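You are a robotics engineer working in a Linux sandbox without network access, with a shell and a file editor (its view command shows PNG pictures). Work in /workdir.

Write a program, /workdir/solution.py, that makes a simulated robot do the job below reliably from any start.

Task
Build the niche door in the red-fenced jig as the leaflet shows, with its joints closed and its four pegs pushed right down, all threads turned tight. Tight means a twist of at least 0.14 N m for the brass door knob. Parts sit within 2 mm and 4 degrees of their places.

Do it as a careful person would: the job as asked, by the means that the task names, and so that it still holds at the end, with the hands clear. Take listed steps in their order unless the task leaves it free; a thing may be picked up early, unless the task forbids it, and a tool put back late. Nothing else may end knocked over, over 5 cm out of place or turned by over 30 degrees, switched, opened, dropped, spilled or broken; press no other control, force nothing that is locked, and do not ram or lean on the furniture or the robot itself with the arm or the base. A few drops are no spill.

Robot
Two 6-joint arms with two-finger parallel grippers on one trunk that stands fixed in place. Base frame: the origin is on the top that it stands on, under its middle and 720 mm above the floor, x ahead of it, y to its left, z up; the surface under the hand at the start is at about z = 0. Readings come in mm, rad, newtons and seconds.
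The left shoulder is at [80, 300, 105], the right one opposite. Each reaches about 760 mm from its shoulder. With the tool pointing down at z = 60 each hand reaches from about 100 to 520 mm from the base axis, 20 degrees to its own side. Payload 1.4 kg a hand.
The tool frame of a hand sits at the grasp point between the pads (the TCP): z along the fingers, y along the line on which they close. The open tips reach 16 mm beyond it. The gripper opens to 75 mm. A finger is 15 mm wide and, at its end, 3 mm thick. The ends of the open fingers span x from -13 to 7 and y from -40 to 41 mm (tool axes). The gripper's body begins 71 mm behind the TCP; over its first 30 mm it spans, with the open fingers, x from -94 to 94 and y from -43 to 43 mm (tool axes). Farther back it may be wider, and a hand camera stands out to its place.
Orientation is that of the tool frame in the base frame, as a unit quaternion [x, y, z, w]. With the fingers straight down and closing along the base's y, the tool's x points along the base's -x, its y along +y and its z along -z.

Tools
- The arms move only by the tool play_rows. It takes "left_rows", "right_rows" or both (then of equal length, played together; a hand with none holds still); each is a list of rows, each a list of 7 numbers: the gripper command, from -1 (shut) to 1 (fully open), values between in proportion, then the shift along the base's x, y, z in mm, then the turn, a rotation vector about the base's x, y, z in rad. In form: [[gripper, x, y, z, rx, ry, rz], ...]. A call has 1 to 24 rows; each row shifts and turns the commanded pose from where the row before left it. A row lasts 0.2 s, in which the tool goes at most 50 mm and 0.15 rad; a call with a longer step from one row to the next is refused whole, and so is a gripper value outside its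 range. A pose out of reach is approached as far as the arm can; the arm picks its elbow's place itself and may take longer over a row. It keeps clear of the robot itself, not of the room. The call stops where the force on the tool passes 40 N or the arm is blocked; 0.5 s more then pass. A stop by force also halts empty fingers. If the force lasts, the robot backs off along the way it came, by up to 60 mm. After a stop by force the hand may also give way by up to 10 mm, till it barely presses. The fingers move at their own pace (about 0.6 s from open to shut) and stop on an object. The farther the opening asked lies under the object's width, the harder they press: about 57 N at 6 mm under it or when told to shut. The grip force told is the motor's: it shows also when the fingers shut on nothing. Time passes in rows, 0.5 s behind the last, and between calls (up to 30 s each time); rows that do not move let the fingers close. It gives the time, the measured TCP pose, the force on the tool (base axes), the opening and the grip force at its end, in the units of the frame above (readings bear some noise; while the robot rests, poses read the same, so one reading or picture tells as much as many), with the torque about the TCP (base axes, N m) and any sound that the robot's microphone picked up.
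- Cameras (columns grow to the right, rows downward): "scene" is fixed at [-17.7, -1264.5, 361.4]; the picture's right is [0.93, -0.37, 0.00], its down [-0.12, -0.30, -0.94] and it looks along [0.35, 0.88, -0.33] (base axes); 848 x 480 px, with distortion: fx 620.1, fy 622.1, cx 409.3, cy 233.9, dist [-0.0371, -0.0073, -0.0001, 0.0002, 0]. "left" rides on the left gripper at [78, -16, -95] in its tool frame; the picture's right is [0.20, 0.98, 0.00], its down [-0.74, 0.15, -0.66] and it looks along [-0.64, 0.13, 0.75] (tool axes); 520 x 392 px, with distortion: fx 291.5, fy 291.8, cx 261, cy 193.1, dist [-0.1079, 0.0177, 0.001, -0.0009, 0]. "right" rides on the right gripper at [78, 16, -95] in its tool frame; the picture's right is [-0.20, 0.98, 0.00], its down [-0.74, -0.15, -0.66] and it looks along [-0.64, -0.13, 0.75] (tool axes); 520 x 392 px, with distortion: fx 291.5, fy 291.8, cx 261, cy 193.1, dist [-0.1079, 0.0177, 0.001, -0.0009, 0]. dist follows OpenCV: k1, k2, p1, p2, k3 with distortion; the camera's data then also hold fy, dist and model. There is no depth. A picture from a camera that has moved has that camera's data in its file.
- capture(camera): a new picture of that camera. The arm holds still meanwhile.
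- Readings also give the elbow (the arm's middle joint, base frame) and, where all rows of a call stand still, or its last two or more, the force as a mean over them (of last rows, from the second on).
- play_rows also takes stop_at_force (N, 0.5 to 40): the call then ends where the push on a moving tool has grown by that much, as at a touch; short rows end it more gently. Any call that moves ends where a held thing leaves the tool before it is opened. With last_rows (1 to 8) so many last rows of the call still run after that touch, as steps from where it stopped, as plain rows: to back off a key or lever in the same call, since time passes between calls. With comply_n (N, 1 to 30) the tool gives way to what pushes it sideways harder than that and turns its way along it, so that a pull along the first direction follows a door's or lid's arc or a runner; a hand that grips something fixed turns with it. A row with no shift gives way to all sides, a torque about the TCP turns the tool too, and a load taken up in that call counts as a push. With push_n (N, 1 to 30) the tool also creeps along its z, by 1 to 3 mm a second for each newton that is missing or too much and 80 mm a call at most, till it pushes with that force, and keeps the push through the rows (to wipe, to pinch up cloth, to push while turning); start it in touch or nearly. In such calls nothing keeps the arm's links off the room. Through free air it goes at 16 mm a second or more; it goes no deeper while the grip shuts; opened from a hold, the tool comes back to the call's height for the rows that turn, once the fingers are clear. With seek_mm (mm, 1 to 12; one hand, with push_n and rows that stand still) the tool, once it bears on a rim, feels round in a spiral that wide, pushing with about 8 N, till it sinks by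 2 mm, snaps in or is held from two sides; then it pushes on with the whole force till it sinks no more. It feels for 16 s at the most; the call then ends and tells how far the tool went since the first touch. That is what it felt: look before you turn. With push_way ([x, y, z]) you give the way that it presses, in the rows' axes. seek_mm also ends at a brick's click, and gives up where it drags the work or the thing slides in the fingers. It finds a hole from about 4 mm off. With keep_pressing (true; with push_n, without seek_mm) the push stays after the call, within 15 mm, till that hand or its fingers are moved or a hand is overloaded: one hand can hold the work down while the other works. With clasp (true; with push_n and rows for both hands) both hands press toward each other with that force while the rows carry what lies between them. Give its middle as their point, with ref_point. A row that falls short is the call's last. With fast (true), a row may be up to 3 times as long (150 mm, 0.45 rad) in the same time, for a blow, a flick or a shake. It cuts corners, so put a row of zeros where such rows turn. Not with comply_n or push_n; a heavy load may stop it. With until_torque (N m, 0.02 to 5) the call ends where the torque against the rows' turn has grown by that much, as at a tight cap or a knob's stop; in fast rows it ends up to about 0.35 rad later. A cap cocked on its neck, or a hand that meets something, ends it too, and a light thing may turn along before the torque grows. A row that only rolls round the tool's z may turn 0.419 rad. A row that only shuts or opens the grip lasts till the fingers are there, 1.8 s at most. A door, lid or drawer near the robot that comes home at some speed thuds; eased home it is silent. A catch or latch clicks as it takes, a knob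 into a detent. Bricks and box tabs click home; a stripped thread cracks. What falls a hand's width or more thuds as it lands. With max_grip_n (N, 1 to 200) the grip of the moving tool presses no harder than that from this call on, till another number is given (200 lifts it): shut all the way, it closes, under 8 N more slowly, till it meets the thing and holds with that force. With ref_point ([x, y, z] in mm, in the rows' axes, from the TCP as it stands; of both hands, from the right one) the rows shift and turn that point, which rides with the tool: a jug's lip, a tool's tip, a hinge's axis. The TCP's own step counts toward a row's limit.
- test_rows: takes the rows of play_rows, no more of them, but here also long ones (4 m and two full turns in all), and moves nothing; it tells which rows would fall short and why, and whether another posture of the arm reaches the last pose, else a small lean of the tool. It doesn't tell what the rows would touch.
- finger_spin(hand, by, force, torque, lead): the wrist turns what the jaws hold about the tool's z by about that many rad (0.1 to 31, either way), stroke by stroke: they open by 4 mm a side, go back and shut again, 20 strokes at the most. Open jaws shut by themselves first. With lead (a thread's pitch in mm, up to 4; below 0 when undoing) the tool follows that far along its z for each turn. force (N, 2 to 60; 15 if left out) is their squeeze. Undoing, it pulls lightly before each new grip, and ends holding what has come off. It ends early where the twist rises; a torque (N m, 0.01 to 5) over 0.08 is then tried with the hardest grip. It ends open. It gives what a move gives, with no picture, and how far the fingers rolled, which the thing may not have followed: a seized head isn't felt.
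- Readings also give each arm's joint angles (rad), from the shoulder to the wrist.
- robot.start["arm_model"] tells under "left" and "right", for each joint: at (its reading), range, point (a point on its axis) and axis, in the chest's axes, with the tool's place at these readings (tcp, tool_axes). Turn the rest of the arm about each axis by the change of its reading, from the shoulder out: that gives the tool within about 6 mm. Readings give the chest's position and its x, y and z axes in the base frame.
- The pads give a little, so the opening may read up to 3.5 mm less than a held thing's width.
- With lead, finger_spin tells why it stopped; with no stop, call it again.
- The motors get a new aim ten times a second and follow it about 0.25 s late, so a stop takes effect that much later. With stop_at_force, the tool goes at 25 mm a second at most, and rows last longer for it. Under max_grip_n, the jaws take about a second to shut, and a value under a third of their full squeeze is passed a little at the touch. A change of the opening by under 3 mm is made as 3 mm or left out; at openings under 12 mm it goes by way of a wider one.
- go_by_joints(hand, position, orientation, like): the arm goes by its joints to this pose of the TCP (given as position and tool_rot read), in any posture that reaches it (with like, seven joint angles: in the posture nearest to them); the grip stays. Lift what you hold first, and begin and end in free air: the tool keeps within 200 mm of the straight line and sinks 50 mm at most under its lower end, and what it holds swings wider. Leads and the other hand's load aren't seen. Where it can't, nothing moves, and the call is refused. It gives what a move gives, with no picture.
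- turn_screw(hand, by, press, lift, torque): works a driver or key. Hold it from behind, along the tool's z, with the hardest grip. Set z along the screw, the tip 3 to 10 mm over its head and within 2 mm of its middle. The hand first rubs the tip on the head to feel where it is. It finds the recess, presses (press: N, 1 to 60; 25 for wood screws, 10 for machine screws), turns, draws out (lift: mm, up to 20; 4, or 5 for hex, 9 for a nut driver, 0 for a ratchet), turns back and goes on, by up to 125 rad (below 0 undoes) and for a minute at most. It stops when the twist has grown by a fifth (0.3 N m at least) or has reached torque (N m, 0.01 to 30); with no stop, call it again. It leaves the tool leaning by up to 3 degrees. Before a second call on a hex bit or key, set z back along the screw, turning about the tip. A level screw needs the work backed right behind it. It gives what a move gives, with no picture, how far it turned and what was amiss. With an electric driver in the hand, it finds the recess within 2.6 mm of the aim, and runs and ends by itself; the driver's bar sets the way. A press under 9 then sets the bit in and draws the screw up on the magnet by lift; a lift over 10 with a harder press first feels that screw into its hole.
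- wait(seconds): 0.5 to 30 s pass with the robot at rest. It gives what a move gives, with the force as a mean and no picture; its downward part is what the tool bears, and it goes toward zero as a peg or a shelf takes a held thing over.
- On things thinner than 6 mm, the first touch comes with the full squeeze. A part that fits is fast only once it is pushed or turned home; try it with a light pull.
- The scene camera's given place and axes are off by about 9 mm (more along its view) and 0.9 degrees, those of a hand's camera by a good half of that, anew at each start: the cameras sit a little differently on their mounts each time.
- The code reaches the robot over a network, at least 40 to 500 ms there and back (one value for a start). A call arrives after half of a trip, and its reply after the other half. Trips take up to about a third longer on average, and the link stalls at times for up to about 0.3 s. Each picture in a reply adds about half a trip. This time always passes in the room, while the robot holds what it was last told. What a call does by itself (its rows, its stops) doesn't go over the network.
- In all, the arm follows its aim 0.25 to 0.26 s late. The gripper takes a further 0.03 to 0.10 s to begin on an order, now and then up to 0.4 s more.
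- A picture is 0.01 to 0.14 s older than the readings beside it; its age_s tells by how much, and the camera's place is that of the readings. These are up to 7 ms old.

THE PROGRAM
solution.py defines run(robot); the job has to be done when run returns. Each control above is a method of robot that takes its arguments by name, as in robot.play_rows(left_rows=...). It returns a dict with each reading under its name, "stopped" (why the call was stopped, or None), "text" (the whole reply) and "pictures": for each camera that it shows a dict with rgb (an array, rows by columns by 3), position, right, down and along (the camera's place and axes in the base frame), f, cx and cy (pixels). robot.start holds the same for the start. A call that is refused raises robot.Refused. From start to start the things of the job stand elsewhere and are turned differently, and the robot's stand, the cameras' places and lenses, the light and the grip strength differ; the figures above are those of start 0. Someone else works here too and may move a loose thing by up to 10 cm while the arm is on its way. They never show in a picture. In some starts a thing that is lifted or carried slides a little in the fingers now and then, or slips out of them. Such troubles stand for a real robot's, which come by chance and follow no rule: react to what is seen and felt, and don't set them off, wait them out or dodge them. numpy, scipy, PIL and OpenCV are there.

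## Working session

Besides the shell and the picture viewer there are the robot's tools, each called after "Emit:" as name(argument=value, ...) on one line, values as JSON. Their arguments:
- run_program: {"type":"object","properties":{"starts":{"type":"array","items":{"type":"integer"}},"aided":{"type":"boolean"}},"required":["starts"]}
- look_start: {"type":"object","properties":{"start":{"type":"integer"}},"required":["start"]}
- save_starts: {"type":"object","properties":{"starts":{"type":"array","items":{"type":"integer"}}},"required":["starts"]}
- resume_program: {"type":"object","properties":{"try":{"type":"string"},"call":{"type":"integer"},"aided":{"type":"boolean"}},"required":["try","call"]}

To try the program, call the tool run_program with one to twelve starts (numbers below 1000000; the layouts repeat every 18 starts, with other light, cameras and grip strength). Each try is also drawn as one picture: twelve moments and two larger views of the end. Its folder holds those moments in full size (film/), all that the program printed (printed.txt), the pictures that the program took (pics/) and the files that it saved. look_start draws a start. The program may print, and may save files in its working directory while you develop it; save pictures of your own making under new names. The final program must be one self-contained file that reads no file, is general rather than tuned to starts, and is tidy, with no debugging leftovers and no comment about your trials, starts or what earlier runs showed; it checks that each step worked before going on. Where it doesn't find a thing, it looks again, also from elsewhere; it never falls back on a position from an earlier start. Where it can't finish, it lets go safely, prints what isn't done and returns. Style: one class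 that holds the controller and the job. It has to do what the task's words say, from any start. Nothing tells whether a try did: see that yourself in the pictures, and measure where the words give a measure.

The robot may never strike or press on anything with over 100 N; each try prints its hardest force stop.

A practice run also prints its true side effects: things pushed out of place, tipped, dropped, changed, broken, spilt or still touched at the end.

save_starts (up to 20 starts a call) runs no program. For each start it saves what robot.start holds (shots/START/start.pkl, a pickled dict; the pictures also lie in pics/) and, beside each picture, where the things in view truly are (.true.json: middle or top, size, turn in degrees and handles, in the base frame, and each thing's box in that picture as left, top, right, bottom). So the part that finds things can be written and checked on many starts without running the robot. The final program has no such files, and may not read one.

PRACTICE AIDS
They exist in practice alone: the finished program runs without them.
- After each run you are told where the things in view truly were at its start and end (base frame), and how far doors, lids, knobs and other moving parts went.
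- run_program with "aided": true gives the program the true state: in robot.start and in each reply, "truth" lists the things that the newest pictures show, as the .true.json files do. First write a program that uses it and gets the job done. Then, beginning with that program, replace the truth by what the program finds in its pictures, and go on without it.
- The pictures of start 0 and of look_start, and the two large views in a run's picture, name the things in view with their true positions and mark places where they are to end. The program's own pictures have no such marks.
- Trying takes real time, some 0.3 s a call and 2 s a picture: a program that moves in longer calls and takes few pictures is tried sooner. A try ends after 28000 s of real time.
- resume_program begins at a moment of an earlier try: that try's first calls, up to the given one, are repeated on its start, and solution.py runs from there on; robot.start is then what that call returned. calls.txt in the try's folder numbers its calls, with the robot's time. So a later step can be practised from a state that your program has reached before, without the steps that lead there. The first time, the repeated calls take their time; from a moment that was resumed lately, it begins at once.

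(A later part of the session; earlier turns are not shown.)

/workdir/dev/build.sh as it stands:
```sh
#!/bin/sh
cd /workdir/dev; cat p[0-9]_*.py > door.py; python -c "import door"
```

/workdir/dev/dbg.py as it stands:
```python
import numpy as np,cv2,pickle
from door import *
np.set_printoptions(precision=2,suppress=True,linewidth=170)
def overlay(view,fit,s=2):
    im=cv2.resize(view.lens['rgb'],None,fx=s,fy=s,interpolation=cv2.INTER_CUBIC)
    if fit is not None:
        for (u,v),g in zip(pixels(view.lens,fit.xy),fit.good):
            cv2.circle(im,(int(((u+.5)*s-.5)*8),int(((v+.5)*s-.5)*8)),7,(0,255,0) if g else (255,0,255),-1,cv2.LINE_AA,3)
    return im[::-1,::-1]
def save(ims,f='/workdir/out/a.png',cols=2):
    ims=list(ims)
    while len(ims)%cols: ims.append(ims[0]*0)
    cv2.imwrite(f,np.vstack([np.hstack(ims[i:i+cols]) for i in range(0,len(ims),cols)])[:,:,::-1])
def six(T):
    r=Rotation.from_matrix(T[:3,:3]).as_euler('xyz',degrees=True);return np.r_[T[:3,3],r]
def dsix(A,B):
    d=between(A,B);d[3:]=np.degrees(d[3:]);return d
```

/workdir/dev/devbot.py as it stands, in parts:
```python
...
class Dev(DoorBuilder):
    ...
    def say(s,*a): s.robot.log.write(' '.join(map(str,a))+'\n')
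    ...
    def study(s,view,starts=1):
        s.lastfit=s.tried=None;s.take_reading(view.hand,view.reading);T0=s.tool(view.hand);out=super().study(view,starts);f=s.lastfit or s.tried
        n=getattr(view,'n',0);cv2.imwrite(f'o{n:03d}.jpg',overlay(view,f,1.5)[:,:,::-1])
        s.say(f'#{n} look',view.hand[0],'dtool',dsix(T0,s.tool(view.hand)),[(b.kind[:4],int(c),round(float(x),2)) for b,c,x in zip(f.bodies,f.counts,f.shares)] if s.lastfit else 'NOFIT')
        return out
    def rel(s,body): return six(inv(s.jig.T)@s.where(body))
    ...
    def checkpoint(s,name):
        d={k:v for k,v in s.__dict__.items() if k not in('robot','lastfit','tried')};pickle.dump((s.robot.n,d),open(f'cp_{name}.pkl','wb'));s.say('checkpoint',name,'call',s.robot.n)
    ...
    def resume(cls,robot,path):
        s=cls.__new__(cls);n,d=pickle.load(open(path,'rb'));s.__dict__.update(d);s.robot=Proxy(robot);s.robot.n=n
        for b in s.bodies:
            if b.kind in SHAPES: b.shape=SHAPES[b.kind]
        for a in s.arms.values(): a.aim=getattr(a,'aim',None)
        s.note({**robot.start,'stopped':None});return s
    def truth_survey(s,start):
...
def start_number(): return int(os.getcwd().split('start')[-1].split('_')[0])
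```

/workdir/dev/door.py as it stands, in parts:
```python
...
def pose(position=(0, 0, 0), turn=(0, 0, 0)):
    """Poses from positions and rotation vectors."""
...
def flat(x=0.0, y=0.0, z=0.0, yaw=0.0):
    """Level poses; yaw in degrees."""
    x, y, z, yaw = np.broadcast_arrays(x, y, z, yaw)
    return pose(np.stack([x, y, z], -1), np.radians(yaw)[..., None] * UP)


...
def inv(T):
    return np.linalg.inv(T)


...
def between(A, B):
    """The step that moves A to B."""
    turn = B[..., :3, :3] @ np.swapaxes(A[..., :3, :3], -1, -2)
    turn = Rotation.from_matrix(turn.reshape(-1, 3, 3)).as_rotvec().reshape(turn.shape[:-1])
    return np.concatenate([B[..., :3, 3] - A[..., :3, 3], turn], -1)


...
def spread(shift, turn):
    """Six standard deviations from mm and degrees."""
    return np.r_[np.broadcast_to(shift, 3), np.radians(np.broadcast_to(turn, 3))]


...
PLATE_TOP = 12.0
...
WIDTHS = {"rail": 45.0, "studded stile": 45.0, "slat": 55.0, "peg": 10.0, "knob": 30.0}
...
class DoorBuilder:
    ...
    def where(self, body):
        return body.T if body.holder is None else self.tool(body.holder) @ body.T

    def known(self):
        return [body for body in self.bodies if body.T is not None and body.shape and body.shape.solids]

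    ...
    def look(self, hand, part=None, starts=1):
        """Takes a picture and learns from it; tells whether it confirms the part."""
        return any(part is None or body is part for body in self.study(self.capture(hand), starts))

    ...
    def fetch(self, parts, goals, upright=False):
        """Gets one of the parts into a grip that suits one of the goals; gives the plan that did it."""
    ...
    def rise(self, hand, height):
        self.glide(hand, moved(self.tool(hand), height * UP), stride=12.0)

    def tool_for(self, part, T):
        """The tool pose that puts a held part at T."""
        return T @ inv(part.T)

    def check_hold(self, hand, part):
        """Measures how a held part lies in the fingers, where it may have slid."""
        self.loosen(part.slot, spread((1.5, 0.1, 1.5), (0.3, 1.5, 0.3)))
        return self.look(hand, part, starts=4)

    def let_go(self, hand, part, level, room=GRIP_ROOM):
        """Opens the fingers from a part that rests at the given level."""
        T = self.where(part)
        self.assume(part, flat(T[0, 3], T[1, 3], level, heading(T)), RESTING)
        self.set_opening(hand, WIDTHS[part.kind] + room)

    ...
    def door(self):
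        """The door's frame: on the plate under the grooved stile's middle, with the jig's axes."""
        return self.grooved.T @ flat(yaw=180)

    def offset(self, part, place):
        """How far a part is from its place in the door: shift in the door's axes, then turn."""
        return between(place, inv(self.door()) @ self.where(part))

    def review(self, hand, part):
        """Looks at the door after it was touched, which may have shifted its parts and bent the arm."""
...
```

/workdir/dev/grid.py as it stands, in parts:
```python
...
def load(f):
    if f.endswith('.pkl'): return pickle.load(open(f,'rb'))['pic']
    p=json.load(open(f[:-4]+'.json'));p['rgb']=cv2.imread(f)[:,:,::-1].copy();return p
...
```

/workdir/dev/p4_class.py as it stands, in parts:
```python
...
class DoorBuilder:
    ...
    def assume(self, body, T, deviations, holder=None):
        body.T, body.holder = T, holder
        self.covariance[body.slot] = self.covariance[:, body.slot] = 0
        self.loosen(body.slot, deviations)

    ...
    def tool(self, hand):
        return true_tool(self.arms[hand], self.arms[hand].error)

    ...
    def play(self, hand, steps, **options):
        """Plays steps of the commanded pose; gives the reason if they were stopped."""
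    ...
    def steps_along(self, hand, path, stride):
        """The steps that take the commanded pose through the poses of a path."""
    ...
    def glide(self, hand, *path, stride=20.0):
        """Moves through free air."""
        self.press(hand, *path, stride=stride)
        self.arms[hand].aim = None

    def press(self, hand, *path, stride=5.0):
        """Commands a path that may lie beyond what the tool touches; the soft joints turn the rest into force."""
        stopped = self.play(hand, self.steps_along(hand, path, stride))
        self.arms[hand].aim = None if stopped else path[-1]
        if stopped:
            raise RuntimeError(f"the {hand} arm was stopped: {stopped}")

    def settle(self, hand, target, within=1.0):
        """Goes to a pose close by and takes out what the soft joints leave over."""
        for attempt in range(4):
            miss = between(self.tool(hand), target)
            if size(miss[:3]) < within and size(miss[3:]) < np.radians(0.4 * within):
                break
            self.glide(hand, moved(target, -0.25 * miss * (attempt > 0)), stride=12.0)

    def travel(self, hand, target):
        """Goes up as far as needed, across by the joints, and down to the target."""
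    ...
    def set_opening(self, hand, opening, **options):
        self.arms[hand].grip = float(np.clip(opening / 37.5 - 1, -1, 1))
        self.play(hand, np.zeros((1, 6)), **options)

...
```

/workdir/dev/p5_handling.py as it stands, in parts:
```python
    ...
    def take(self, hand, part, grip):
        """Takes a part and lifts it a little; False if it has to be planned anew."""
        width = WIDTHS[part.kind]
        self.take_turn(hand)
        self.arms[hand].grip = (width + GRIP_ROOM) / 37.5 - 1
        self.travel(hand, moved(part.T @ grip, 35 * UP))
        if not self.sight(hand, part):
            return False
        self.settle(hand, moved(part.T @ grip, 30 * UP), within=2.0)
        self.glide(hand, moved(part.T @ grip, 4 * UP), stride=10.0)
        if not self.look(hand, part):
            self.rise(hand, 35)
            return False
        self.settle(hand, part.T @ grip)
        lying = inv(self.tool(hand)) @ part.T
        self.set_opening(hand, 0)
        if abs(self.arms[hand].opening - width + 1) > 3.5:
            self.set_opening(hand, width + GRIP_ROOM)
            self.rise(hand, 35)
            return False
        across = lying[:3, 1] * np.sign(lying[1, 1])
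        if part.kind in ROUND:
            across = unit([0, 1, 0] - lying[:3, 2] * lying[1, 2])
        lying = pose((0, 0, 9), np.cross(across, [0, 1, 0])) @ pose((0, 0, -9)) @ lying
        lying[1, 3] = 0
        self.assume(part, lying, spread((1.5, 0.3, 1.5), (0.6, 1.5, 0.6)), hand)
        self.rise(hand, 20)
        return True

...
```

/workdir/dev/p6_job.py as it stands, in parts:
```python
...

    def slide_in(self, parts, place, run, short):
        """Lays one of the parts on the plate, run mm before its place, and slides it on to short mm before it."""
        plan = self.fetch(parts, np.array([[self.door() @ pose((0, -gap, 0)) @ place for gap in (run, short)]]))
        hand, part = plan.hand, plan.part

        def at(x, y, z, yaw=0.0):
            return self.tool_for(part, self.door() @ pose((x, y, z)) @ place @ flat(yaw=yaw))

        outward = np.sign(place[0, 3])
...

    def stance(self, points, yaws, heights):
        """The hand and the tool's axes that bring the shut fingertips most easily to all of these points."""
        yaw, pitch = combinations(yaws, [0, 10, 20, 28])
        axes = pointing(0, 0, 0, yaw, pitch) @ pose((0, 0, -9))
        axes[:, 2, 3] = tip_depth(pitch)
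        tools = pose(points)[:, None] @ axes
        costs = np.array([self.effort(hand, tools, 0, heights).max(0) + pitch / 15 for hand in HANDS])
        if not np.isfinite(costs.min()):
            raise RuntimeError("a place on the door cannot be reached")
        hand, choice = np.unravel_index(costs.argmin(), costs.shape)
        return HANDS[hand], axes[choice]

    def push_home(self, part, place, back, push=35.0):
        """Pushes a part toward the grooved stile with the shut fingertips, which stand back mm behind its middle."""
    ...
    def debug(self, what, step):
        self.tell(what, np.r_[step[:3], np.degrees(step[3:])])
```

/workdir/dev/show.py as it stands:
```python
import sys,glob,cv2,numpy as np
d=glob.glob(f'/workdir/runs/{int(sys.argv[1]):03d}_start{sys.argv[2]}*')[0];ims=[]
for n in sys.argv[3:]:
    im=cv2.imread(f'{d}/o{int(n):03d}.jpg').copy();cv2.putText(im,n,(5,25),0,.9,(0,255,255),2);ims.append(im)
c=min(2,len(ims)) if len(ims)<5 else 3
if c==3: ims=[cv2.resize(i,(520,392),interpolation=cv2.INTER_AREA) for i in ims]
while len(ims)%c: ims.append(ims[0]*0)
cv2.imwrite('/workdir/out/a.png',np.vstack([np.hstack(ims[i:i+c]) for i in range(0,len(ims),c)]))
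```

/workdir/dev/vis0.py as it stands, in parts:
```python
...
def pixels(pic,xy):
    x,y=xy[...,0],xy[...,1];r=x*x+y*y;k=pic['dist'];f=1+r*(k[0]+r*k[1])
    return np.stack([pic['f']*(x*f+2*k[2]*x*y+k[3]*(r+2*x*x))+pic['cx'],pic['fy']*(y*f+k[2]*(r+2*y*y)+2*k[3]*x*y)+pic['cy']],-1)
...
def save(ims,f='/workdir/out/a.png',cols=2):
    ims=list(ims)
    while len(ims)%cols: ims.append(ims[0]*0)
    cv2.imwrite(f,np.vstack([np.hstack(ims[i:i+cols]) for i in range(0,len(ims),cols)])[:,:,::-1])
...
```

```bash
cd /workdir; sed -n '/^#2[4-9]/,$p' runs/011_start0/log.txt | cut -c1-190; python dev/show.py 11 0 $(ls runs/011_start0/o*.jpg | tail -2 | sed 's/.*o0*\([0-9]*\).jpg/\1/')
```

```text
#24 t58.6 r n2 g-1.00 d[ 0.12  0.13 20.01 -0.   -0.    0.  ]  -> [ 312.2 -592.8   43.1] F[ 1.5 -1.2 -0.9] w44.3 
#25 t63.0 r n18 g-1.00 d[124.44 283.78   6.26   3.09   0.06  91.67]  -> [ 435.8 -310.    53.5] F[ 0.2 -0.5  0.3] w44.3 
#26 look r dtool [-1.25 -0.87 -0.59 -0.06  0.04 -0.19] [('jig', 59, 0.93), ('groo', 194, 0.96), ('rail', 104, 0.97), ('slat', 95, 0.71), ('slat', 31, 0.68), ('slat', 56, 0.82)]
#27 t65.1 r n2 g-1.00 d[  1.61   1.99 -14.07  -0.64   0.11   0.73]  -> [ 436.8 -308.    38.9] F[-2.2 -0.1 -0.3] w44.3 
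#28 look r dtool [-0.21 -0.41  0.03  0.07 -0.04 -0.1 ] [('jig', 57, 0.88), ('groo', 186, 0.94), ('rail', 119, 0.97), ('slat', 48, 0.92), ('slat', 32, 0.69), ('slat', 48, 0.67)]
#29 t66.6 r n1 g-1.00 d[ 1.21  0.31 -0.54 -0.23 -0.08  0.25]  -> [ 437.2 -308.2   38.6] F[-3.6 -0.2 -1.1] w44.3 
#30 t70.1 r n14 g-1.00 d[ 4.59 47.6  -8.77 -0.28 -0.27  0.17]  -> [ 439.9 -286.6   40. ] F[-2.6 -6.8  3.1] w44.3 
slide [ -2.08 -22.     3.94  -4.95   0.65  -0.17]
#31 t73.3 r n12 g-1.00 d[ -0.08 -13.73  -1.14   0.06   0.06  -0.  ]  -> [ 441.8 -283.1   34.9] F[-2.6 -0.6  0.9] w44.3 
#32 t74.8 r n4 g-1.00 d[ 0.1  15.69  0.16 -0.06 -0.07  0.  ]  -> [ 442.7 -266.5   35.1] F[-1.6 -1.6  2.1] w44.3 
slide [ 1.11 -0.58 -0.76 -2.59 -0.06  0.73]
#33 t76.6 r n5 g-1.00 d[ 0.17 21.64 -6.78 -0.08 -0.09  0.  ]  -> [ 442.2 -262.    35.6] F[-1.2 -6.   3.8] w44.3 
home [ 0.52  3.29 -0.44 -4.65 -0.28  0.11]
#34 t78.5 r n6 g-1.00 d[ -0.19 -22.37  10.78   0.08   0.1   -0.  ]  -> [ 442.2 -265.4   35.9] F[0.5 0.7 1.3] w44.3 
#35 t80.0 r n1 g0.41 d[0. 0. 0. 0. 0. 0.]  -> [ 442.2 -263.1   34.8] F[-0.9 -0.4  0.8] w53.3 
#36 t81.5 r n4 g0.41 d[ 0.62 -3.55 32.18 -2.02  0.03  0.37]  -> [ 444.3 -263.1   62.3] F[ 0.  -1.1 -0.3] w53.3 
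#37 look r dtool [-0.37 -0.86  0.32 -0.16 -0.07 -0.12] [('jig', 56, 0.79), ('groo', 160, 0.93), ('rail', 108, 0.97), ('slat', 113, 0.87), ('slat', 23, 0.65), ('slat', 15, 0.53), ('peg', 12, 
left at [ 0.17  0.55 -0.03  0.   -0.    0.29]
plan rail [ 280.98 -754.15 -103.26] right cost 3.9 goal 0 rest None take [ -3.08   0.    25.74   0.   -20.     0.  ] 0.0 s
#38 t88.3 r n24 g0.73 d[  -9.4  -244.05   22.78   -6.72  -13.89  -95.81]  -> [ 435.2 -505.1   89.3] F[ 2.7 -1.4  0.2] w65.1 
#39 t94.0 r n24 g0.73 d[-146.98 -235.66  -22.79  -12.02  -16.97  -94.84]  -> [ 289.1 -741.1   61.3] F[-1.4  3.2 -1.4] w65.1 
#40 look r dtool [ 0.28  0.03 -0.47  0.14 -0.07  0.03] [('rail', 149, 0.99)]
#41 t95.3 r n1 g0.73 d[-4.66 -2.64 -3.5  -1.14 -0.33 -0.36]  -> [ 284.5 -744.5   59. ] F[ 1.3 -3.   0.7] w65.1 
#42 t96.8 r n3 g0.73 d[ -0.13   0.14 -27.2    0.11   0.24  -0.02]  -> [ 284.7 -746.1   34.6] F[ 0.5 -1.2  0.9] w65.1 
#43 look r dtool [-0.17 -0.31 -0.29 -0.   -0.07 -0.09] [('rail', 160, 0.96)]
#44 t98.2 r n1 g0.73 d[ 0.07  2.28 -6.55  0.46  0.24  0.1 ]  -> [ 284.6 -743.3   28.1] F[-2.1  1.8  0.1] w65.1 
#45 t99.9 r n1 g-1.00 d[0. 0. 0. 0. 0. 0.]  -> [ 283.5 -743.6   28.7] F[ 0.6 -0.1  0.3] w44.3 
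#46 t101.2 r n2 g-1.00 d[ 0.1   0.42 20.   -0.    0.    0.  ]  -> [ 282.3 -740.4   41.5] F[-2.8  2.9 -2.3] w44.3 
#47 t106.8 r n24 g-1.00 d[ 36.39 372.24  28.18   0.08   0.24  10.09]  -> [ 321.1 -369.1   72.9] F[ 1.1 -0.8 -0.9] w44.3 
#48 t108.7 r n6 g-1.00 d[-76.32  63.18 -18.46  -2.1   -0.4    3.82]  -> [ 244.2 -305.4   56.3] F[-0.2 -0.5  0.8] w44.3 
#49 look r dtool [ 0.09 -0.11 -0.35  0.1   0.32 -0.01] [('jig', 73, 0.62), ('stud', 189, 0.99), ('rail', 113, 0.94)]
#50 t110.6 r n2 g-1.00 d[ -2.1   -0.99 -15.01   0.38  -0.34  -0.01]  -> [ 239.4 -306.8   40.6] F[ 1.2  0.7 -0.6] w44.3 
#51 t111.5 r n1 g-1.00 d[ 2.05  0.28  0.49  0.29 -0.21  0.1 ]  -> [ 240.8 -307.5   40.5] F[-0.8 -0.4 -1.1] w44.3 
#52 t112.5 r n1 g-1.00 d[ 1.01  0.8   0.56  0.06 -0.06  0.2 ]  -> [ 241.3 -307.4   41.8] F[ 0.6 -0.3 -1.6] w44.3 
#53 look r dtool [ 0.49  0.27 -0.15  0.08  0.03 -0.05] [('jig', 78, 0.62), ('stud', 223, 0.99), ('rail', 110, 0.92)]
#54 t113.9 r n1 g-1.00 d[-0.14  0.66 -1.4   0.07 -0.12  0.15]  -> [ 242.7 -306.7   41.7] F[ 0.3  0.5 -2.2] w44.3 
#55 t114.8 r n1 g-1.00 d[-1.14 -0.01 -0.99 -0.08  0.12 -0.12]  -> [ 242.3 -306.1   40.5] F[ 0.4  1.1 -0.8] w44.3 
#56 t115.8 r n1 g-1.00 d[-0.82 -0.48 -0.08 -0.14  0.16 -0.25]  -> [ 242.1 -306.5   40.3] F[ 0.   0.  -0.5] w44.3 
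#57 t119.3 r n14 g-1.00 d[-3.62 45.63 -8.3  -0.65 -0.21  0.22]  -> [ 238.  -288.7   37.5] F[ 0.3 -9.1 -0.6] w44.3 
slide [ -0.75 -25.44  -0.6   -7.57  -0.5   -1.41]
#58 t122.7 r n13 g-1.00 d[ -0.36 -16.72  -1.23   0.16   0.14  -0.04]  -> [ 237.9 -286.9   36.5] F[ 1.  -2.1  6.3] w44.3 
slide [ -0.51 -22.16  -1.22  -3.04  -0.14   0.63]
#59 t125.7 r n11 g-1.00 d[ 0.06  3.14  0.04 -0.03 -0.03  0.01]  -> [ 237.6 -281.7   36.6] F[-0.4 -0.8  6.4] w44.3 
#60 t127.2 r n4 g-1.00 d[ 0.34 15.51  0.21 -0.15 -0.13  0.04]  -> [ 238.6 -267.1   36.7] F[-1.3 -1.9  5.7] w44.3 
slide [-0.25 -1.29 -1.28 -2.38 -0.01  0.71]
#61 t128.9 r n5 g-1.00 d[ 0.46 21.27 -6.74 -0.17 -0.19  0.05]  -> [ 238.  -264.4   36.5] F[ 1.  -8.1  7.3] w44.3 
home [-1.39 -0.16 -1.98 -7.36 -0.33  0.06]
#62 t130.9 r n6 g-1.00 d[ -0.52 -25.29  10.7    0.2    0.22  -0.06]  -> [ 237.7 -266.8   37.5] F[0.6 1.6 0.9] w44.3 
#63 t132.0 r n1 g0.41 d[0. 0. 0. 0. 0. 0.]  -> [ 238.1 -263.5   36.7] F[ 0.9 -0.2  0.2] w53.3 
#64 t133.6 r n4 g0.41 d[-0.49 -0.74 32.03 -0.89  0.    0.25]  -> [ 237.4 -263.    65.6] F[-0.6  0.4 -0.4] w53.3 
#65 look r dtool [ 0.74  0.53  0.3   0.05  0.04 -0.02] [('jig', 127, 0.76), ('groo', 14, 1.0), ('stud', 243, 0.99), ('knob', 30, 0.5), ('rail', 24, 0.75), ('rail', 149, 0.99)]
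left at [ 0.24 -0.57 -0.08  0.04 -0.01  0.05]
checkpoint rails call 65
plan slat [243.28 -60.19   8.37] right cost 0.6 goal 0 rest None take [-0.   0.  18.8  0.  -0.   0. ] 0.0 s
#66 t140.2 r n24 g1.00 d[ 12.29 173.81  -2.03  18.19  18.44  83.86]  -> [251.7 -91.4  66.3] F[-1.1 -1.9 -1.4] w75.0 
#67 t141.7 r n4 g1.00 d[-3.95 22.6  -8.03  2.34  1.55 11.32]  -> [248.6 -68.8  59.7] F[0.2 0.7 0.1] w75.0 
      weak [('slat', 203, 0.44)]
#68 look r dtool [-1.37  0.46  0.46 -0.21 -0.01 -0.01] [('jig', 362, 0.92), ('groo', 100, 0.76), ('rail', 190, 0.87), ('rail', 17, 1.0), ('slat', 123, 0.99), ('peg', 28, 0.93)]
#69 t143.8 r n1 g1.00 d[-0.61  1.48 -9.53 -0.16  0.76  0.2 ]  -> [247.9 -68.1  49.6] F[ 0.2  0.8 -0.4] w75.0 
#70 t145.3 r n3 g1.00 d[ -0.2    1.15 -25.35   0.16   0.32  -0.13]  -> [247.4 -65.7  25. ] F[ 0.3  0.4 -0.1] w75.0 
      weak [('slat', 138, 0.31)]
#71 look r dtool [-0.75  0.81  0.34  0.04  0.07  0.03] [('jig', 169, 0.69), ('groo', 77, 0.78), ('rail', 122, 0.73), ('slat', 130, 0.82)]
#72 t146.8 r n1 g1.00 d[ 0.85 -1.79 -5.02  0.   -0.34  0.04]  -> [246.7 -66.   19.2] F[0.4 1.1 0.1] w75.0 
#73 t147.8 r n1 g1.00 d[ 1.1  -1.06  0.61 -0.01 -0.25 -0.14]  -> [247.6 -66.9  19.2] F[-0.2  0.9 -0.3] w75.0 
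#74 t148.7 r n1 g1.00 d[ 0.41 -0.39  0.65 -0.1  -0.26 -0.05]  -> [248.1 -67.2  18.9] F[ 0.6  1.  -0.8] w75.0 
#75 t149.7 r n1 g1.00 d[ 0.02 -0.14  0.86  0.15 -0.07 -0.05]  -> [248.2 -67.6  18.9] F[ 0.2  0.8 -0.4] w75.0 
#76 t151.3 r n1 g-1.00 d[0. 0. 0. 0. 0. 0.]  -> [248.2 -67.7  19.1] F[ 0.2 -0.7  1.4] w54.2 
#77 t152.5 r n2 g-1.00 d[ 0.13 -0.23 20.03  0.    0.   -0.  ]  -> [247.4 -68.3  36.6] F[ 0.4  0.2 -1.4] w54.2 
#78 t157.5 r n21 g-1.00 d[  91.33 -307.68    7.65    1.53    1.28   -8.73]  -> [ 339.8 -375.6   47.6] F[-1.1  0.2 -0.7] w54.2 
#79 look r dtool [-0.36  0.23  0.13  0.05 -0.04 -0.  ] [('jig', 52, 1.0), ('stud', 150, 0.93), ('rail', 136, 0.74), ('slat', 87, 0.76)]
#80 t159.4 r n2 g-1.00 d[ -1.1   -0.1  -12.8   -0.42   0.83   0.33]  -> [ 339.  -376.2   33.9] F[-1.7  0.  -1.3] w54.2 
#81 look r dtool [-0.1  -0.01 -0.12  0.06 -0.06 -0.04] [('jig', 50, 1.0), ('stud', 135, 0.93), ('rail', 132, 0.74), ('slat', 90, 0.92)]
#82 t160.8 r n1 g-1.00 d[-0.24  0.56 -0.02 -0.43  0.07  0.25]  -> [ 338.9 -375.3   34.1] F[ 2.4 -2.2 -1.3] w54.2 
#83 t166.4 r n24 g-1.00 d[  0.49 104.04  -9.48  -0.61  -0.49  -0.09]  -> [ 340.6 -326.2   37.2] F[ -1.  -19.8   6.8] w54.6 
#84 t168.3 r n10 g-1.00 d[ 0.59 47.59  0.06 -0.24 -0.22  0.01]  -> [ 341.  -294.7   34.3] F[ 0.2 -0.6 -1.4] w54.6 stopped in row 6 (right hand): the force on the tool passed its limit at 58 
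```

View /workdir/runs/011_start0/film.png

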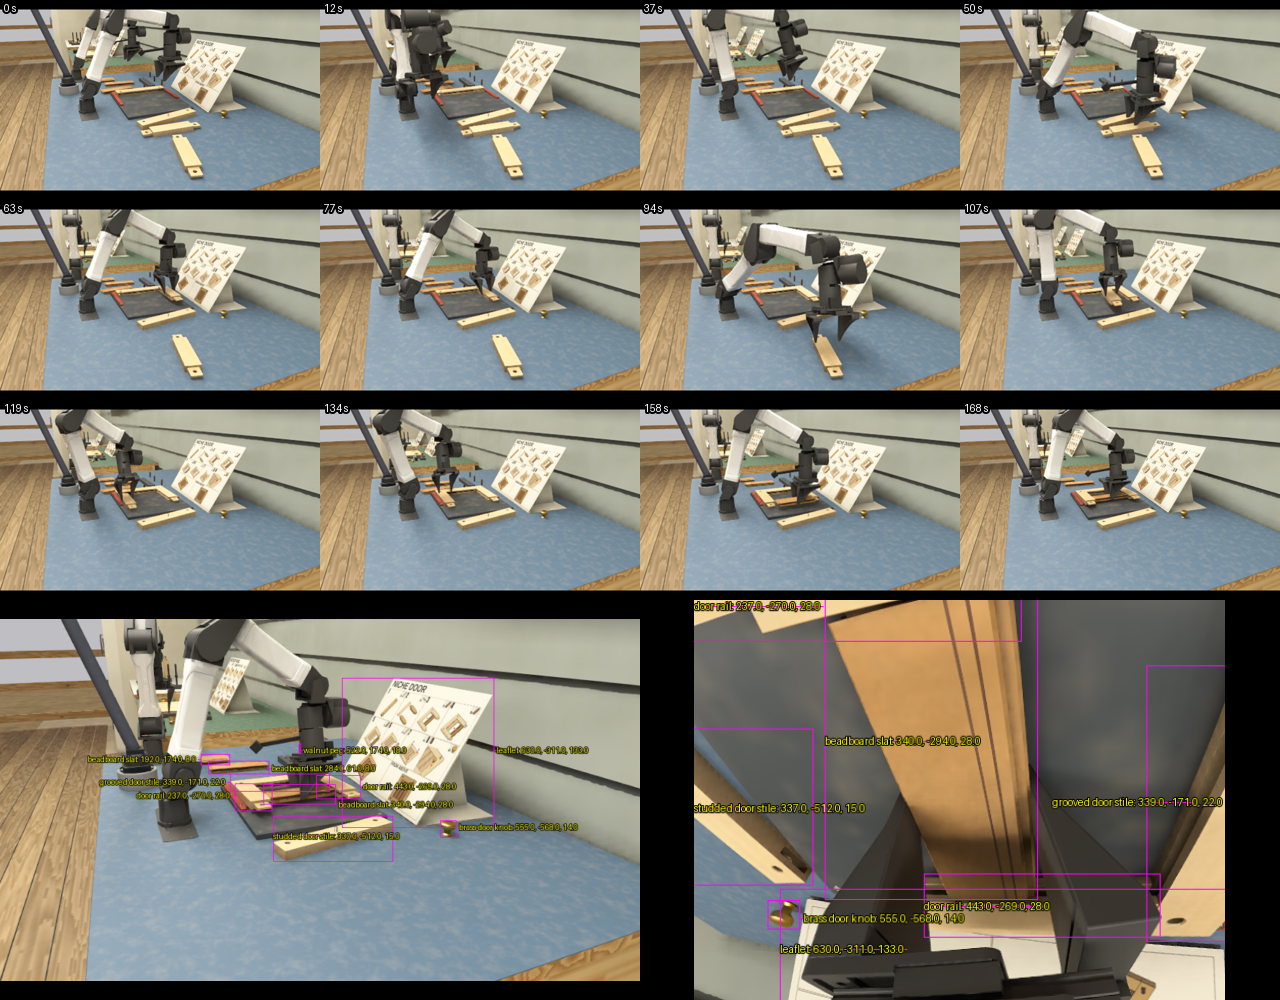

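```bash
cd /workdir/dev; python - <<'E'
s=open('p4_class.py').read()
a=s.index("    def press(");b=s.index("    def settle(")
s=s[:a]+'''    def press(self, hand, *path, stride=5.0, **limit):
        """Commands a path that may lie beyond what the tool touches; the soft joints turn the rest into force.

        False if a limit on the force ended it early.
        """
        stopped = self.play(hand, self.steps_along(hand, path, stride), **limit)
        self.arms[hand].aim = None if stopped else path[-1]
        if stopped and not limit:
            raise RuntimeError(f"the {hand} arm was stopped: {stopped}")
        return not stopped

'''+s[b:]
open('p4_class.py','w').write(s)
E
./build.sh; cd ..; cat > solution.py <<'E'
import sys
sys.path.insert(0,'/workdir/dev')
from devbot import *
def run(robot):
    b=Dev.resume(robot,'/workdir/runs/011_start0/cp_rails.pkl')
    place=flat(0,-44.3);run=166
    plan=b.fetch(b.slats,np.array([[b.door()@pose((0,-g,0))@place for g in(run,16)]]));h,part=plan.hand,plan.part
    b.travel(h,b.tool_for(part,b.door()@pose((0,-run,12))@place));b.check_hold(h,part);G=inv(part.T)
    at=lambda x,y,z:b.door()@pose((x,y,z))@place@G
    b.checkpoint('slat')
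    for dx in(0,1.2,-1.2,2.3,-2.3):
        b.settle(h,at(dx,-run,3),.8);b.press(h,at(dx,-run,-2));b.let_go(h,part,12,room=6);b.glide(h,at(dx,-run,1.5));b.review(h,part);a=b.offset(part,place)
        ok=b.press(h,at(dx,-run+55,1),stop_at_force=7);F=np.array(b.reading[h+'_ft_force']);t=between(at(0,0,0),b.tool(h))
        b.assume(part,b.door()@pose((a[0],t[1]-3,0))@place,spread((1.5,2,.1),(.1,.1,2)));b.review(h,part);c=b.offset(part,place)
        print(dx,'laid',a[:2],np.degrees(a[5:]),ok,F,'tool',t[:3],np.degrees(t[3:]),'now',c[:2],np.degrees(c[5:]),[b.rel(r)[[0,5]] for r in b.rails])
        b.press(h,at(dx,-run-8,1.5),stop_at_force=7);t=between(at(0,0,0),b.tool(h))
        b.assume(part,b.door()@pose((c[0],t[1]+3,0))@place,spread((1.5,2,.1),(.1,.1,2)));b.review(h,part)
        b.settle(h,part.T@G);L=inv(b.tool(h))@part.T;b.set_opening(h,0);b.assume(part,L,spread(1,1),h);b.rise(h,5);b.check_hold(h,part);G=inv(part.T)
E
```

```text
(no output)
```

Emit:
resume_program(try="runs/011_start0", call=65)

```text
start 0: the program ran to its end; ended at 268 s after 106 calls; force stops 0; side effects: door slat is still touched; picture: runs/012_start0/film.png
truly, at the start (base frame, mm): studded door stile middle [337.0, -512.0, 15.0], turned -79.0 degrees; door rail middle [310.0, -600.0, 10.0], turned -2.0 degrees; door rail middle [280.0, -754.0, 10.0], turned -103.0 degrees; beadboard slat middle [243.0, -61.0, 8.0], turned -82.0 degrees; beadboard slat middle [284.0, 61.0, 8.0], turned -94.0 degrees; beadboard slat middle [192.0, 174.0, 8.0], turned 88.0 degrees; walnut peg middle [522.0, 174.0, 18.0], turned -54.0 degrees; walnut peg middle [383.0, -108.0, 18.0], turned -110.0 degrees; walnut peg middle [508.0, 61.0, 18.0], turned -119.0 degrees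; walnut peg middle [516.0, -39.0, 18.0], turned 147.0 degrees; brass door knob middle [555.0, -568.0, 14.0], turned -93.0 degrees; grooved door stile middle [340.0, -167.0, 22.0], turned -90.0 degrees; leaflet middle [630.0, -311.0, 133.0], turned -94.0 degrees
truly, at the end (base frame, mm): studded door stile middle [337.0, -512.0, 15.0], turned -79.0 degrees; door rail middle [443.0, -265.0, 22.0], turned 91.0 degrees; door rail middle [236.0, -269.0, 22.0], turned -90.0 degrees; beadboard slat middle [338.0, -376.0, 20.0], turned -90.0 degrees; beadboard slat middle [284.0, 61.0, 8.0], turned -94.0 degrees; beadboard slat middle [192.0, 174.0, 8.0], turned 88.0 degrees; walnut peg middle [522.0, 174.0, 18.0], turned -54.0 degrees; walnut peg middle [383.0, -108.0, 18.0], turned -110.0 degrees; walnut peg middle [508.0, 61.0, 18.0], turned -119.0 degrees; brass door knob middle [555.0, -568.0, 14.0], turned -93.0 degrees; grooved door stile middle [339.0, -167.0, 22.0], turned -90.0 degrees; leaflet middle [630.0, -311.0, 133.0], turned -94.0 degrees
0 laid [   1.87 -165.35] [-0.22] True [-1.7 -0.7  0.2] tool [   0.43 -115.74    1.38] [-0.97 -0.14 -0.13] now [   1.93 -119.83] [-0.44] [array([104.26,  90.11]), array([-103.39,  -90.06])]
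1.2 laid [   0.92 -165.89] [-0.5] True [-0.2 -0.7 -0.1] tool [   3.03 -113.59    2.55] [-0.94 -0.22  0.14] now [  -0.41 -119.79] [-0.77] [array([104.21,  90.24]), array([-103.39,  -90.06])]
-1.2 laid [  -0.99 -166.86] [-0.21] True [ 0.4 -0.7  0.8] tool [   1.81 -114.81    1.13] [-0.37 -0.19  0.19] now [  -0.36 -118.99] [-0.4] [array([104.53,  90.51]), array([-103.38,  -90.07])]
2.3 laid [   2.47 -165.27] [0.22] False [ 1.4 -3.7  2.7] tool [   0.9  -135.78    2.23] [-4.58  0.71 -3.29] now [   2.48 -138.77] [-0.] [array([105.15,  90.35]), array([-103.39,  -90.08])]
-2.3 laid [  -2.42 -166.49] [-0.08] True [ 2.6 -1.3  0. ] tool [   0.61 -112.89    4.94] [-0.84 -0.21  0.07] now [  -0.34 -116.88] [-0.34] [array([104.88,  90.45]), array([-103.39,  -90.08])]
```

```bash
cd /workdir; grep -E "look|weak" runs/012_start0/log.txt | cut -c1-170 | head -9; python dev/show.py 12 0 $(ls runs/012_start0/o*.jpg | sed 's/.*o0*\([0-9]*\).jpg/\1/' | sed -n '1p;3p;4p;5p')
```

```text
      weak [('slat', 206, 0.45)]
#68 look r dtool [-1.01  0.25  0.51 -0.18  0.01 -0.04] [('jig', 368, 0.92), ('groo', 100, 0.77), ('rail', 189, 0.87), ('rail', 17, 1.0), ('slat', 123, 0.99), ('peg', 28, 
      weak [('slat', 138, 0.34)]
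#71 look r dtool [-0.61  0.53  0.35  0.02  0.07 -0.02] [('jig', 170, 0.75), ('groo', 78, 0.78), ('rail', 124, 0.69), ('slat', 131, 0.85)]
#79 look r dtool [-0.1   0.9   0.14  0.01 -0.07  0.11] [('jig', 51, 1.0), ('stud', 148, 0.93), ('rail', 137, 0.79), ('slat', 89, 0.81)]
#87 look r dtool [-0.04  0.71  0.29  0.13  0.09 -0.01] [('jig', 51, 0.98), ('stud', 128, 0.93), ('rail', 133, 0.85), ('slat', 122, 0.84)]
      weak [('grooved stile', 30, 0.37)]
#89 look r dtool [-0.36 -0.62  0.74 -0.01  0.1  -0.14] [('jig', 35, 0.74), ('stud', 132, 0.94), ('rail', 158, 0.82), ('slat', 118, 0.94)]
#91 look r dtool [0.21 1.51 0.2  0.26 0.07 0.  ] [('jig', 50, 1.0), ('stud', 132, 0.92), ('rail', 127, 0.81), ('slat', 115, 0.83)]
```

View /workdir/out/a.png

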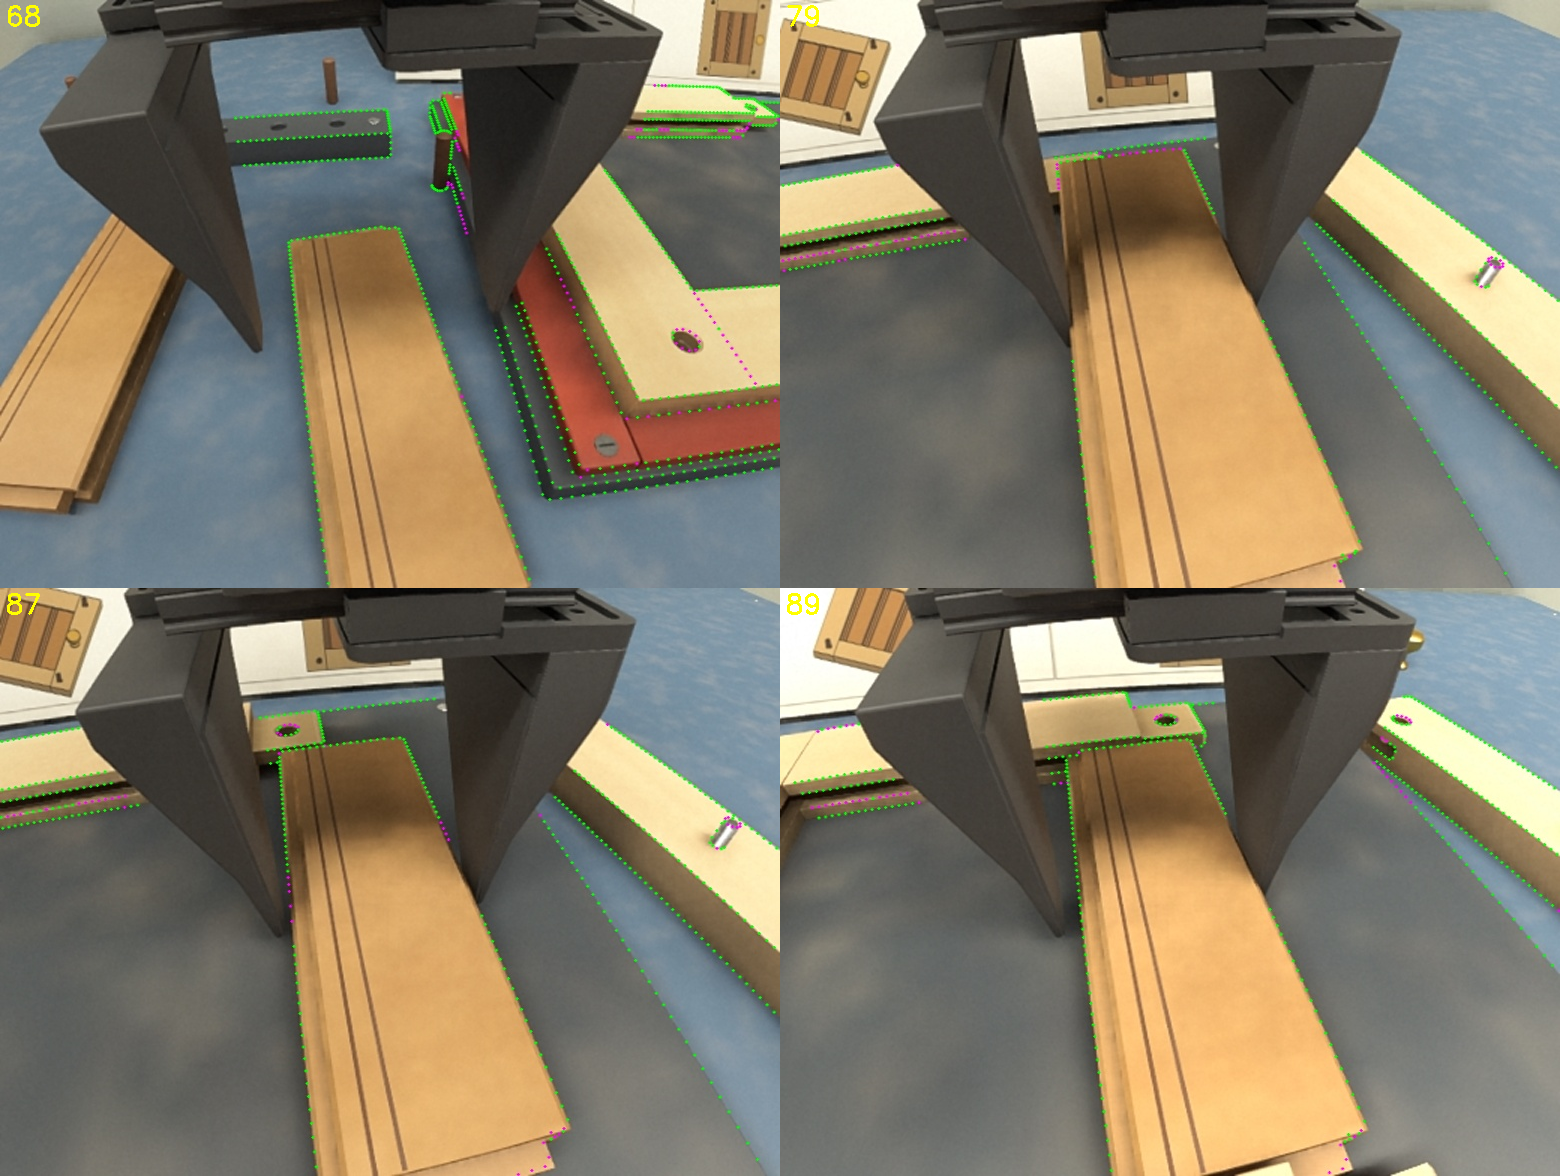

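```bash
cd /workdir/dev; python - <<'E'
from vis0 import *
obs=pickle.load(open('partobs.pkl','rb'))
ims=[]
c=[]
for j,o in enumerate(obs):
    if o.k not in(0,2): continue
    _,R,p=o.bodies[0]
    for e in(-1,1):
        P=p+R@[e*(82 if o.k==2 else 85),0,8];C=(P-o.o)@o.R;u,v=pixels(o.pic,C[:2]/C[2])
        if 70<u<450 and 45<v<347: c.append((o.k,np.linalg.norm(C),j,u,v))
c.sort()
for k,n in((2,6),(0,3)):
  for _,d,j,u,v in [x for x in c if x[0]==k][:n]:
    ims.append(cv2.resize(cv2.getRectSubPix(obs[j].pic['rgb'],(170,120),(float(u),float(v))),(520,367),interpolation=cv2.INTER_CUBIC)[::-1,::-1])
save(ims,cols=3)
E
```

```text
(no output)
```

View /workdir/out/a.png

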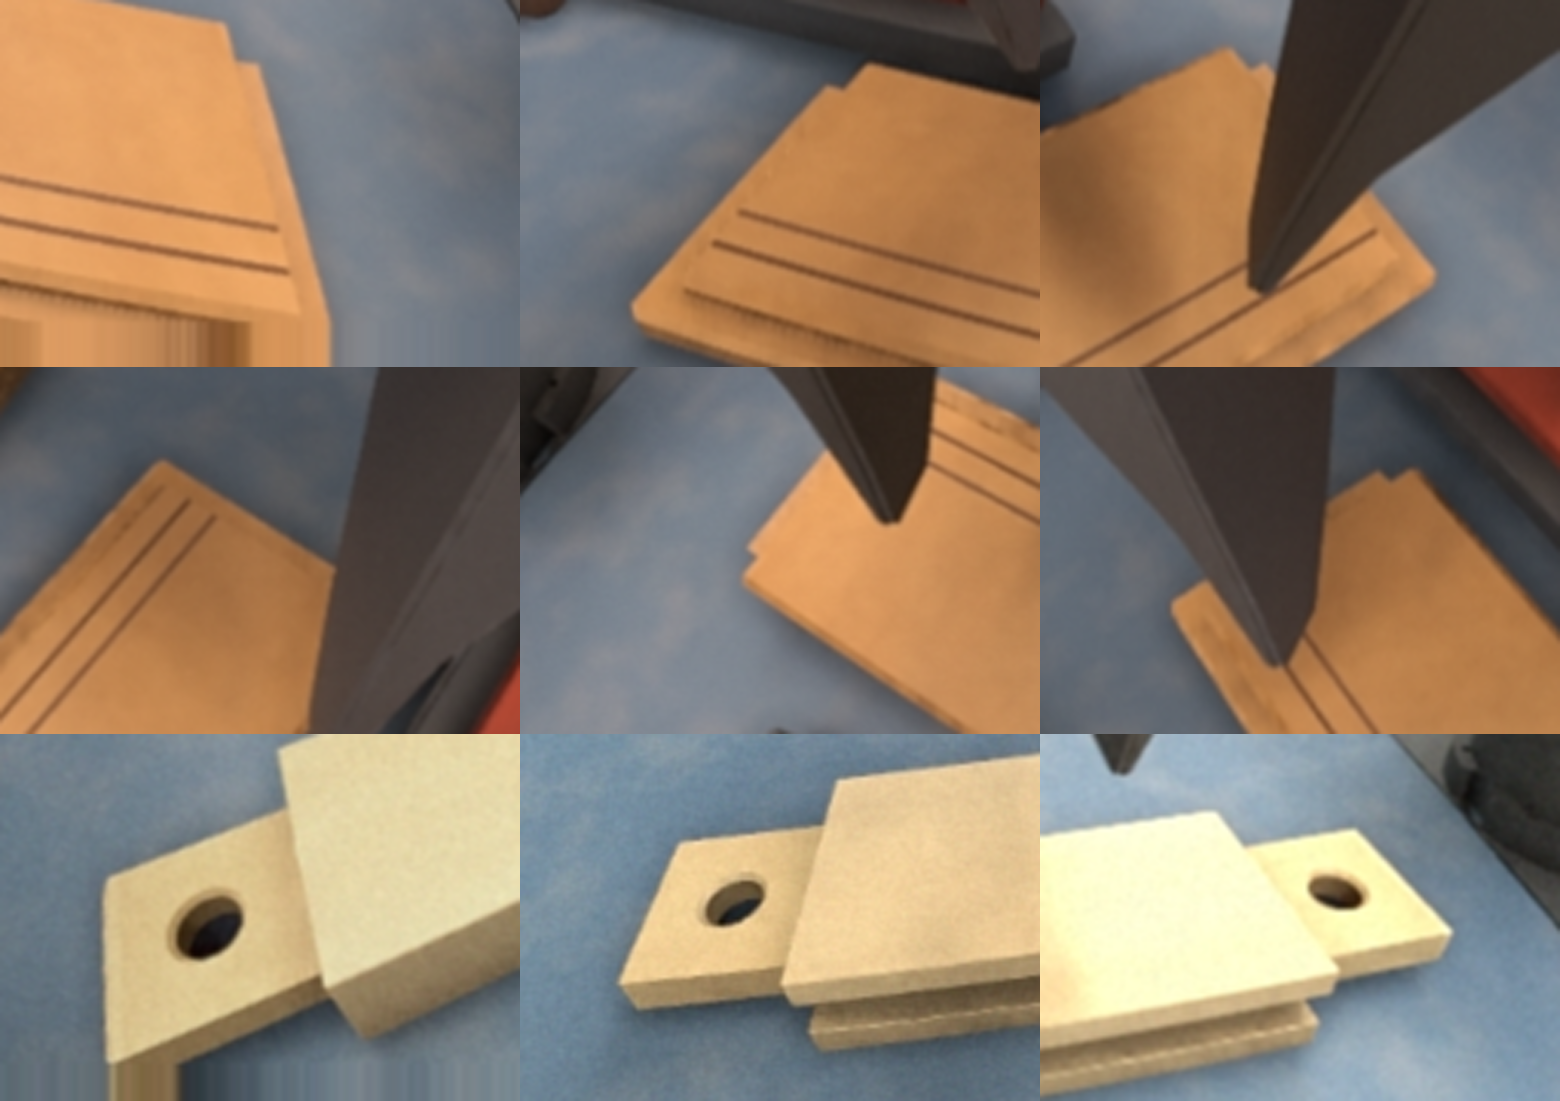

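```bash
cd /workdir/dev; python - <<'E'
s=open('p6_job.py').read()
a=s.index("    def slide_in(");b=s.index("    def stance(")
s=s[:a]+'''    def lay_down(self, parts, place, run, short, aside=0.0):
        """Lays one of the parts on the plate, run mm before its place, in a grip that reaches to short mm before it.

        Gives the hand, the part and a function for tool poses by the part's offset from its place.
        """
        plan = self.fetch(parts, np.array([[self.door() @ pose((0, -gap, 0)) @ place for gap in (run, short)]]))
        hand, part = plan.hand, plan.part
        self.travel(hand, self.tool_for(part, self.door() @ pose((aside, -run, 14)) @ place))
        self.check_hold(hand, part)
        self.settle(hand, self.tool_for(part, self.door() @ pose((aside, -run, 4)) @ place), within=1.5)
        self.look(hand)
        door, grip = self.door(), inv(part.T)

        def at(x, y, z, yaw=0.0):
            return door @ pose((x, y, z)) @ place @ flat(yaw=yaw) @ grip

        self.settle(hand, at(aside, -run, 3))
        self.press(hand, at(aside, -run, -3))
        return hand, part, at

    def advance(self, hand, at, goal, height):
        """Slides on till the tool is at the goal, swaying wherever the part catches; tells whether it got there."""
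        for attempt in range(5):
            self.press(hand, at(0, goal + 5, height), stride=4.0, stop_at_force=6)
            reached = (inv(self.door()) @ self.tool(hand))[1, 3] - (inv(self.door()) @ at(0, 0, 0))[1, 3]
            self.debug("advance", between(at(0, 0, 0), self.tool(hand)))
            if reached > goal - 4:
                return True
            self.press(hand, at(0, reached - 3, height), *[at(side * (5 + attempt), reached + 8, height, side * turn)
                                                           for turn in (2, -2) for side in (1, -1)])
        return False

    def fit_rail(self, rails, place):
        """Leads the tenon into the stile's groove, along it to the mortise, and home."""
        outward = np.sign(place[0, 3])
        hand, rail, at = self.lay_down(rails, place, 42, 0, -3.5 * outward)
        self.play(hand, np.zeros((1, 6)), max_grip_n=8)
        self.press(hand, at(-3 * outward, -21, -4), at(5 * outward, -19, -4))
        self.advance(hand, at, 0, -4)
        self.press(hand, at(0, 22, -6))
        self.debug("home", between(at(0, 0, 0), self.tool(hand)))
        self.press(hand, at(0, 4, -1))
        self.let_go(hand, rail, PLATE_TOP, room=10)
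        self.glide(hand, at(0, 0, 40), stride=10.0)
        self.review(hand, rail)
        self.debug("left at", self.offset(rail, place))
        rail.fitted = True

    def fit_board(self, boards, place, run, short):
        """Pushes a slat or the studded stile in. It lies loose between the fingers, as a grip would cant it."""
        hand, board, at = self.lay_down(boards, place, run, short)
        self.let_go(hand, board, PLATE_TOP, room=6)
        self.glide(hand, at(0, -run, 1.5))
        self.advance(hand, at, 3 - short, 1.0)
        self.glide(hand, at(0, -short, 1.5), at(0, -short, 30), stride=10.0)
        self.assume(board, self.door() @ pose((0, -short, 0)) @ place, spread((1, 3, 0.1), (0.05, 0.05, 1)))
        self.review(hand, board)
        self.debug("left at", self.offset(board, place))
        self.push_home(board, place, WIDTHS[board.kind] / 2 + 3.5)
        board.fitted = True

'''+s[b:]
open('p6_job.py','w').write(s)
s=open('p5_handling.py').read()
s=s.replace("        self.set_opening(hand, 0)\n","        self.set_opening(hand, 0, max_grip_n=200)\n")
open('p5_handling.py','w').write(s)
s=open('devbot.py').read()
s=s.replace("        s.say(f'#{n} look'","        if s.lastfit: pickle.dump((f.poses,[b.kind for b in f.bodies],f.shares,view.free>0,[(b.kind,s.where(b)) for b in s.known() if not any(b is x for x in f.bodies)]),open(f'f{n:03d}.pkl','wb'))\n        s.say(f'#{n} look'")
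open('devbot.py','w').write(s)
E
./build.sh; cd ..; cat > solution.py <<'E'
import sys
sys.path.insert(0,'/workdir/dev')
from devbot import *
def run(robot):
    b=Dev(robot);b.truth_survey(start_number());b.grooved.fitted=True
    loose=lambda L:[p for p in L if not p.fitted]
    for s in(1,-1): b.fit_rail(loose(b.rails),flat(s*102.5,-97.7,0,90*s))
    b.checkpoint('rails')
    for k in range(3):
        place=flat(0,-44.3-49.3*k)
        b.fit_board(loose(b.slats),place,place[1,3]+172.9+27.5+10,20);b.checkpoint(f'slat{k}')
    b.fit_board([b.studded],flat(0,-195.4),42,15);b.checkpoint('stile')
    print(b.robot.n)
E
```

```text
(no output)
```

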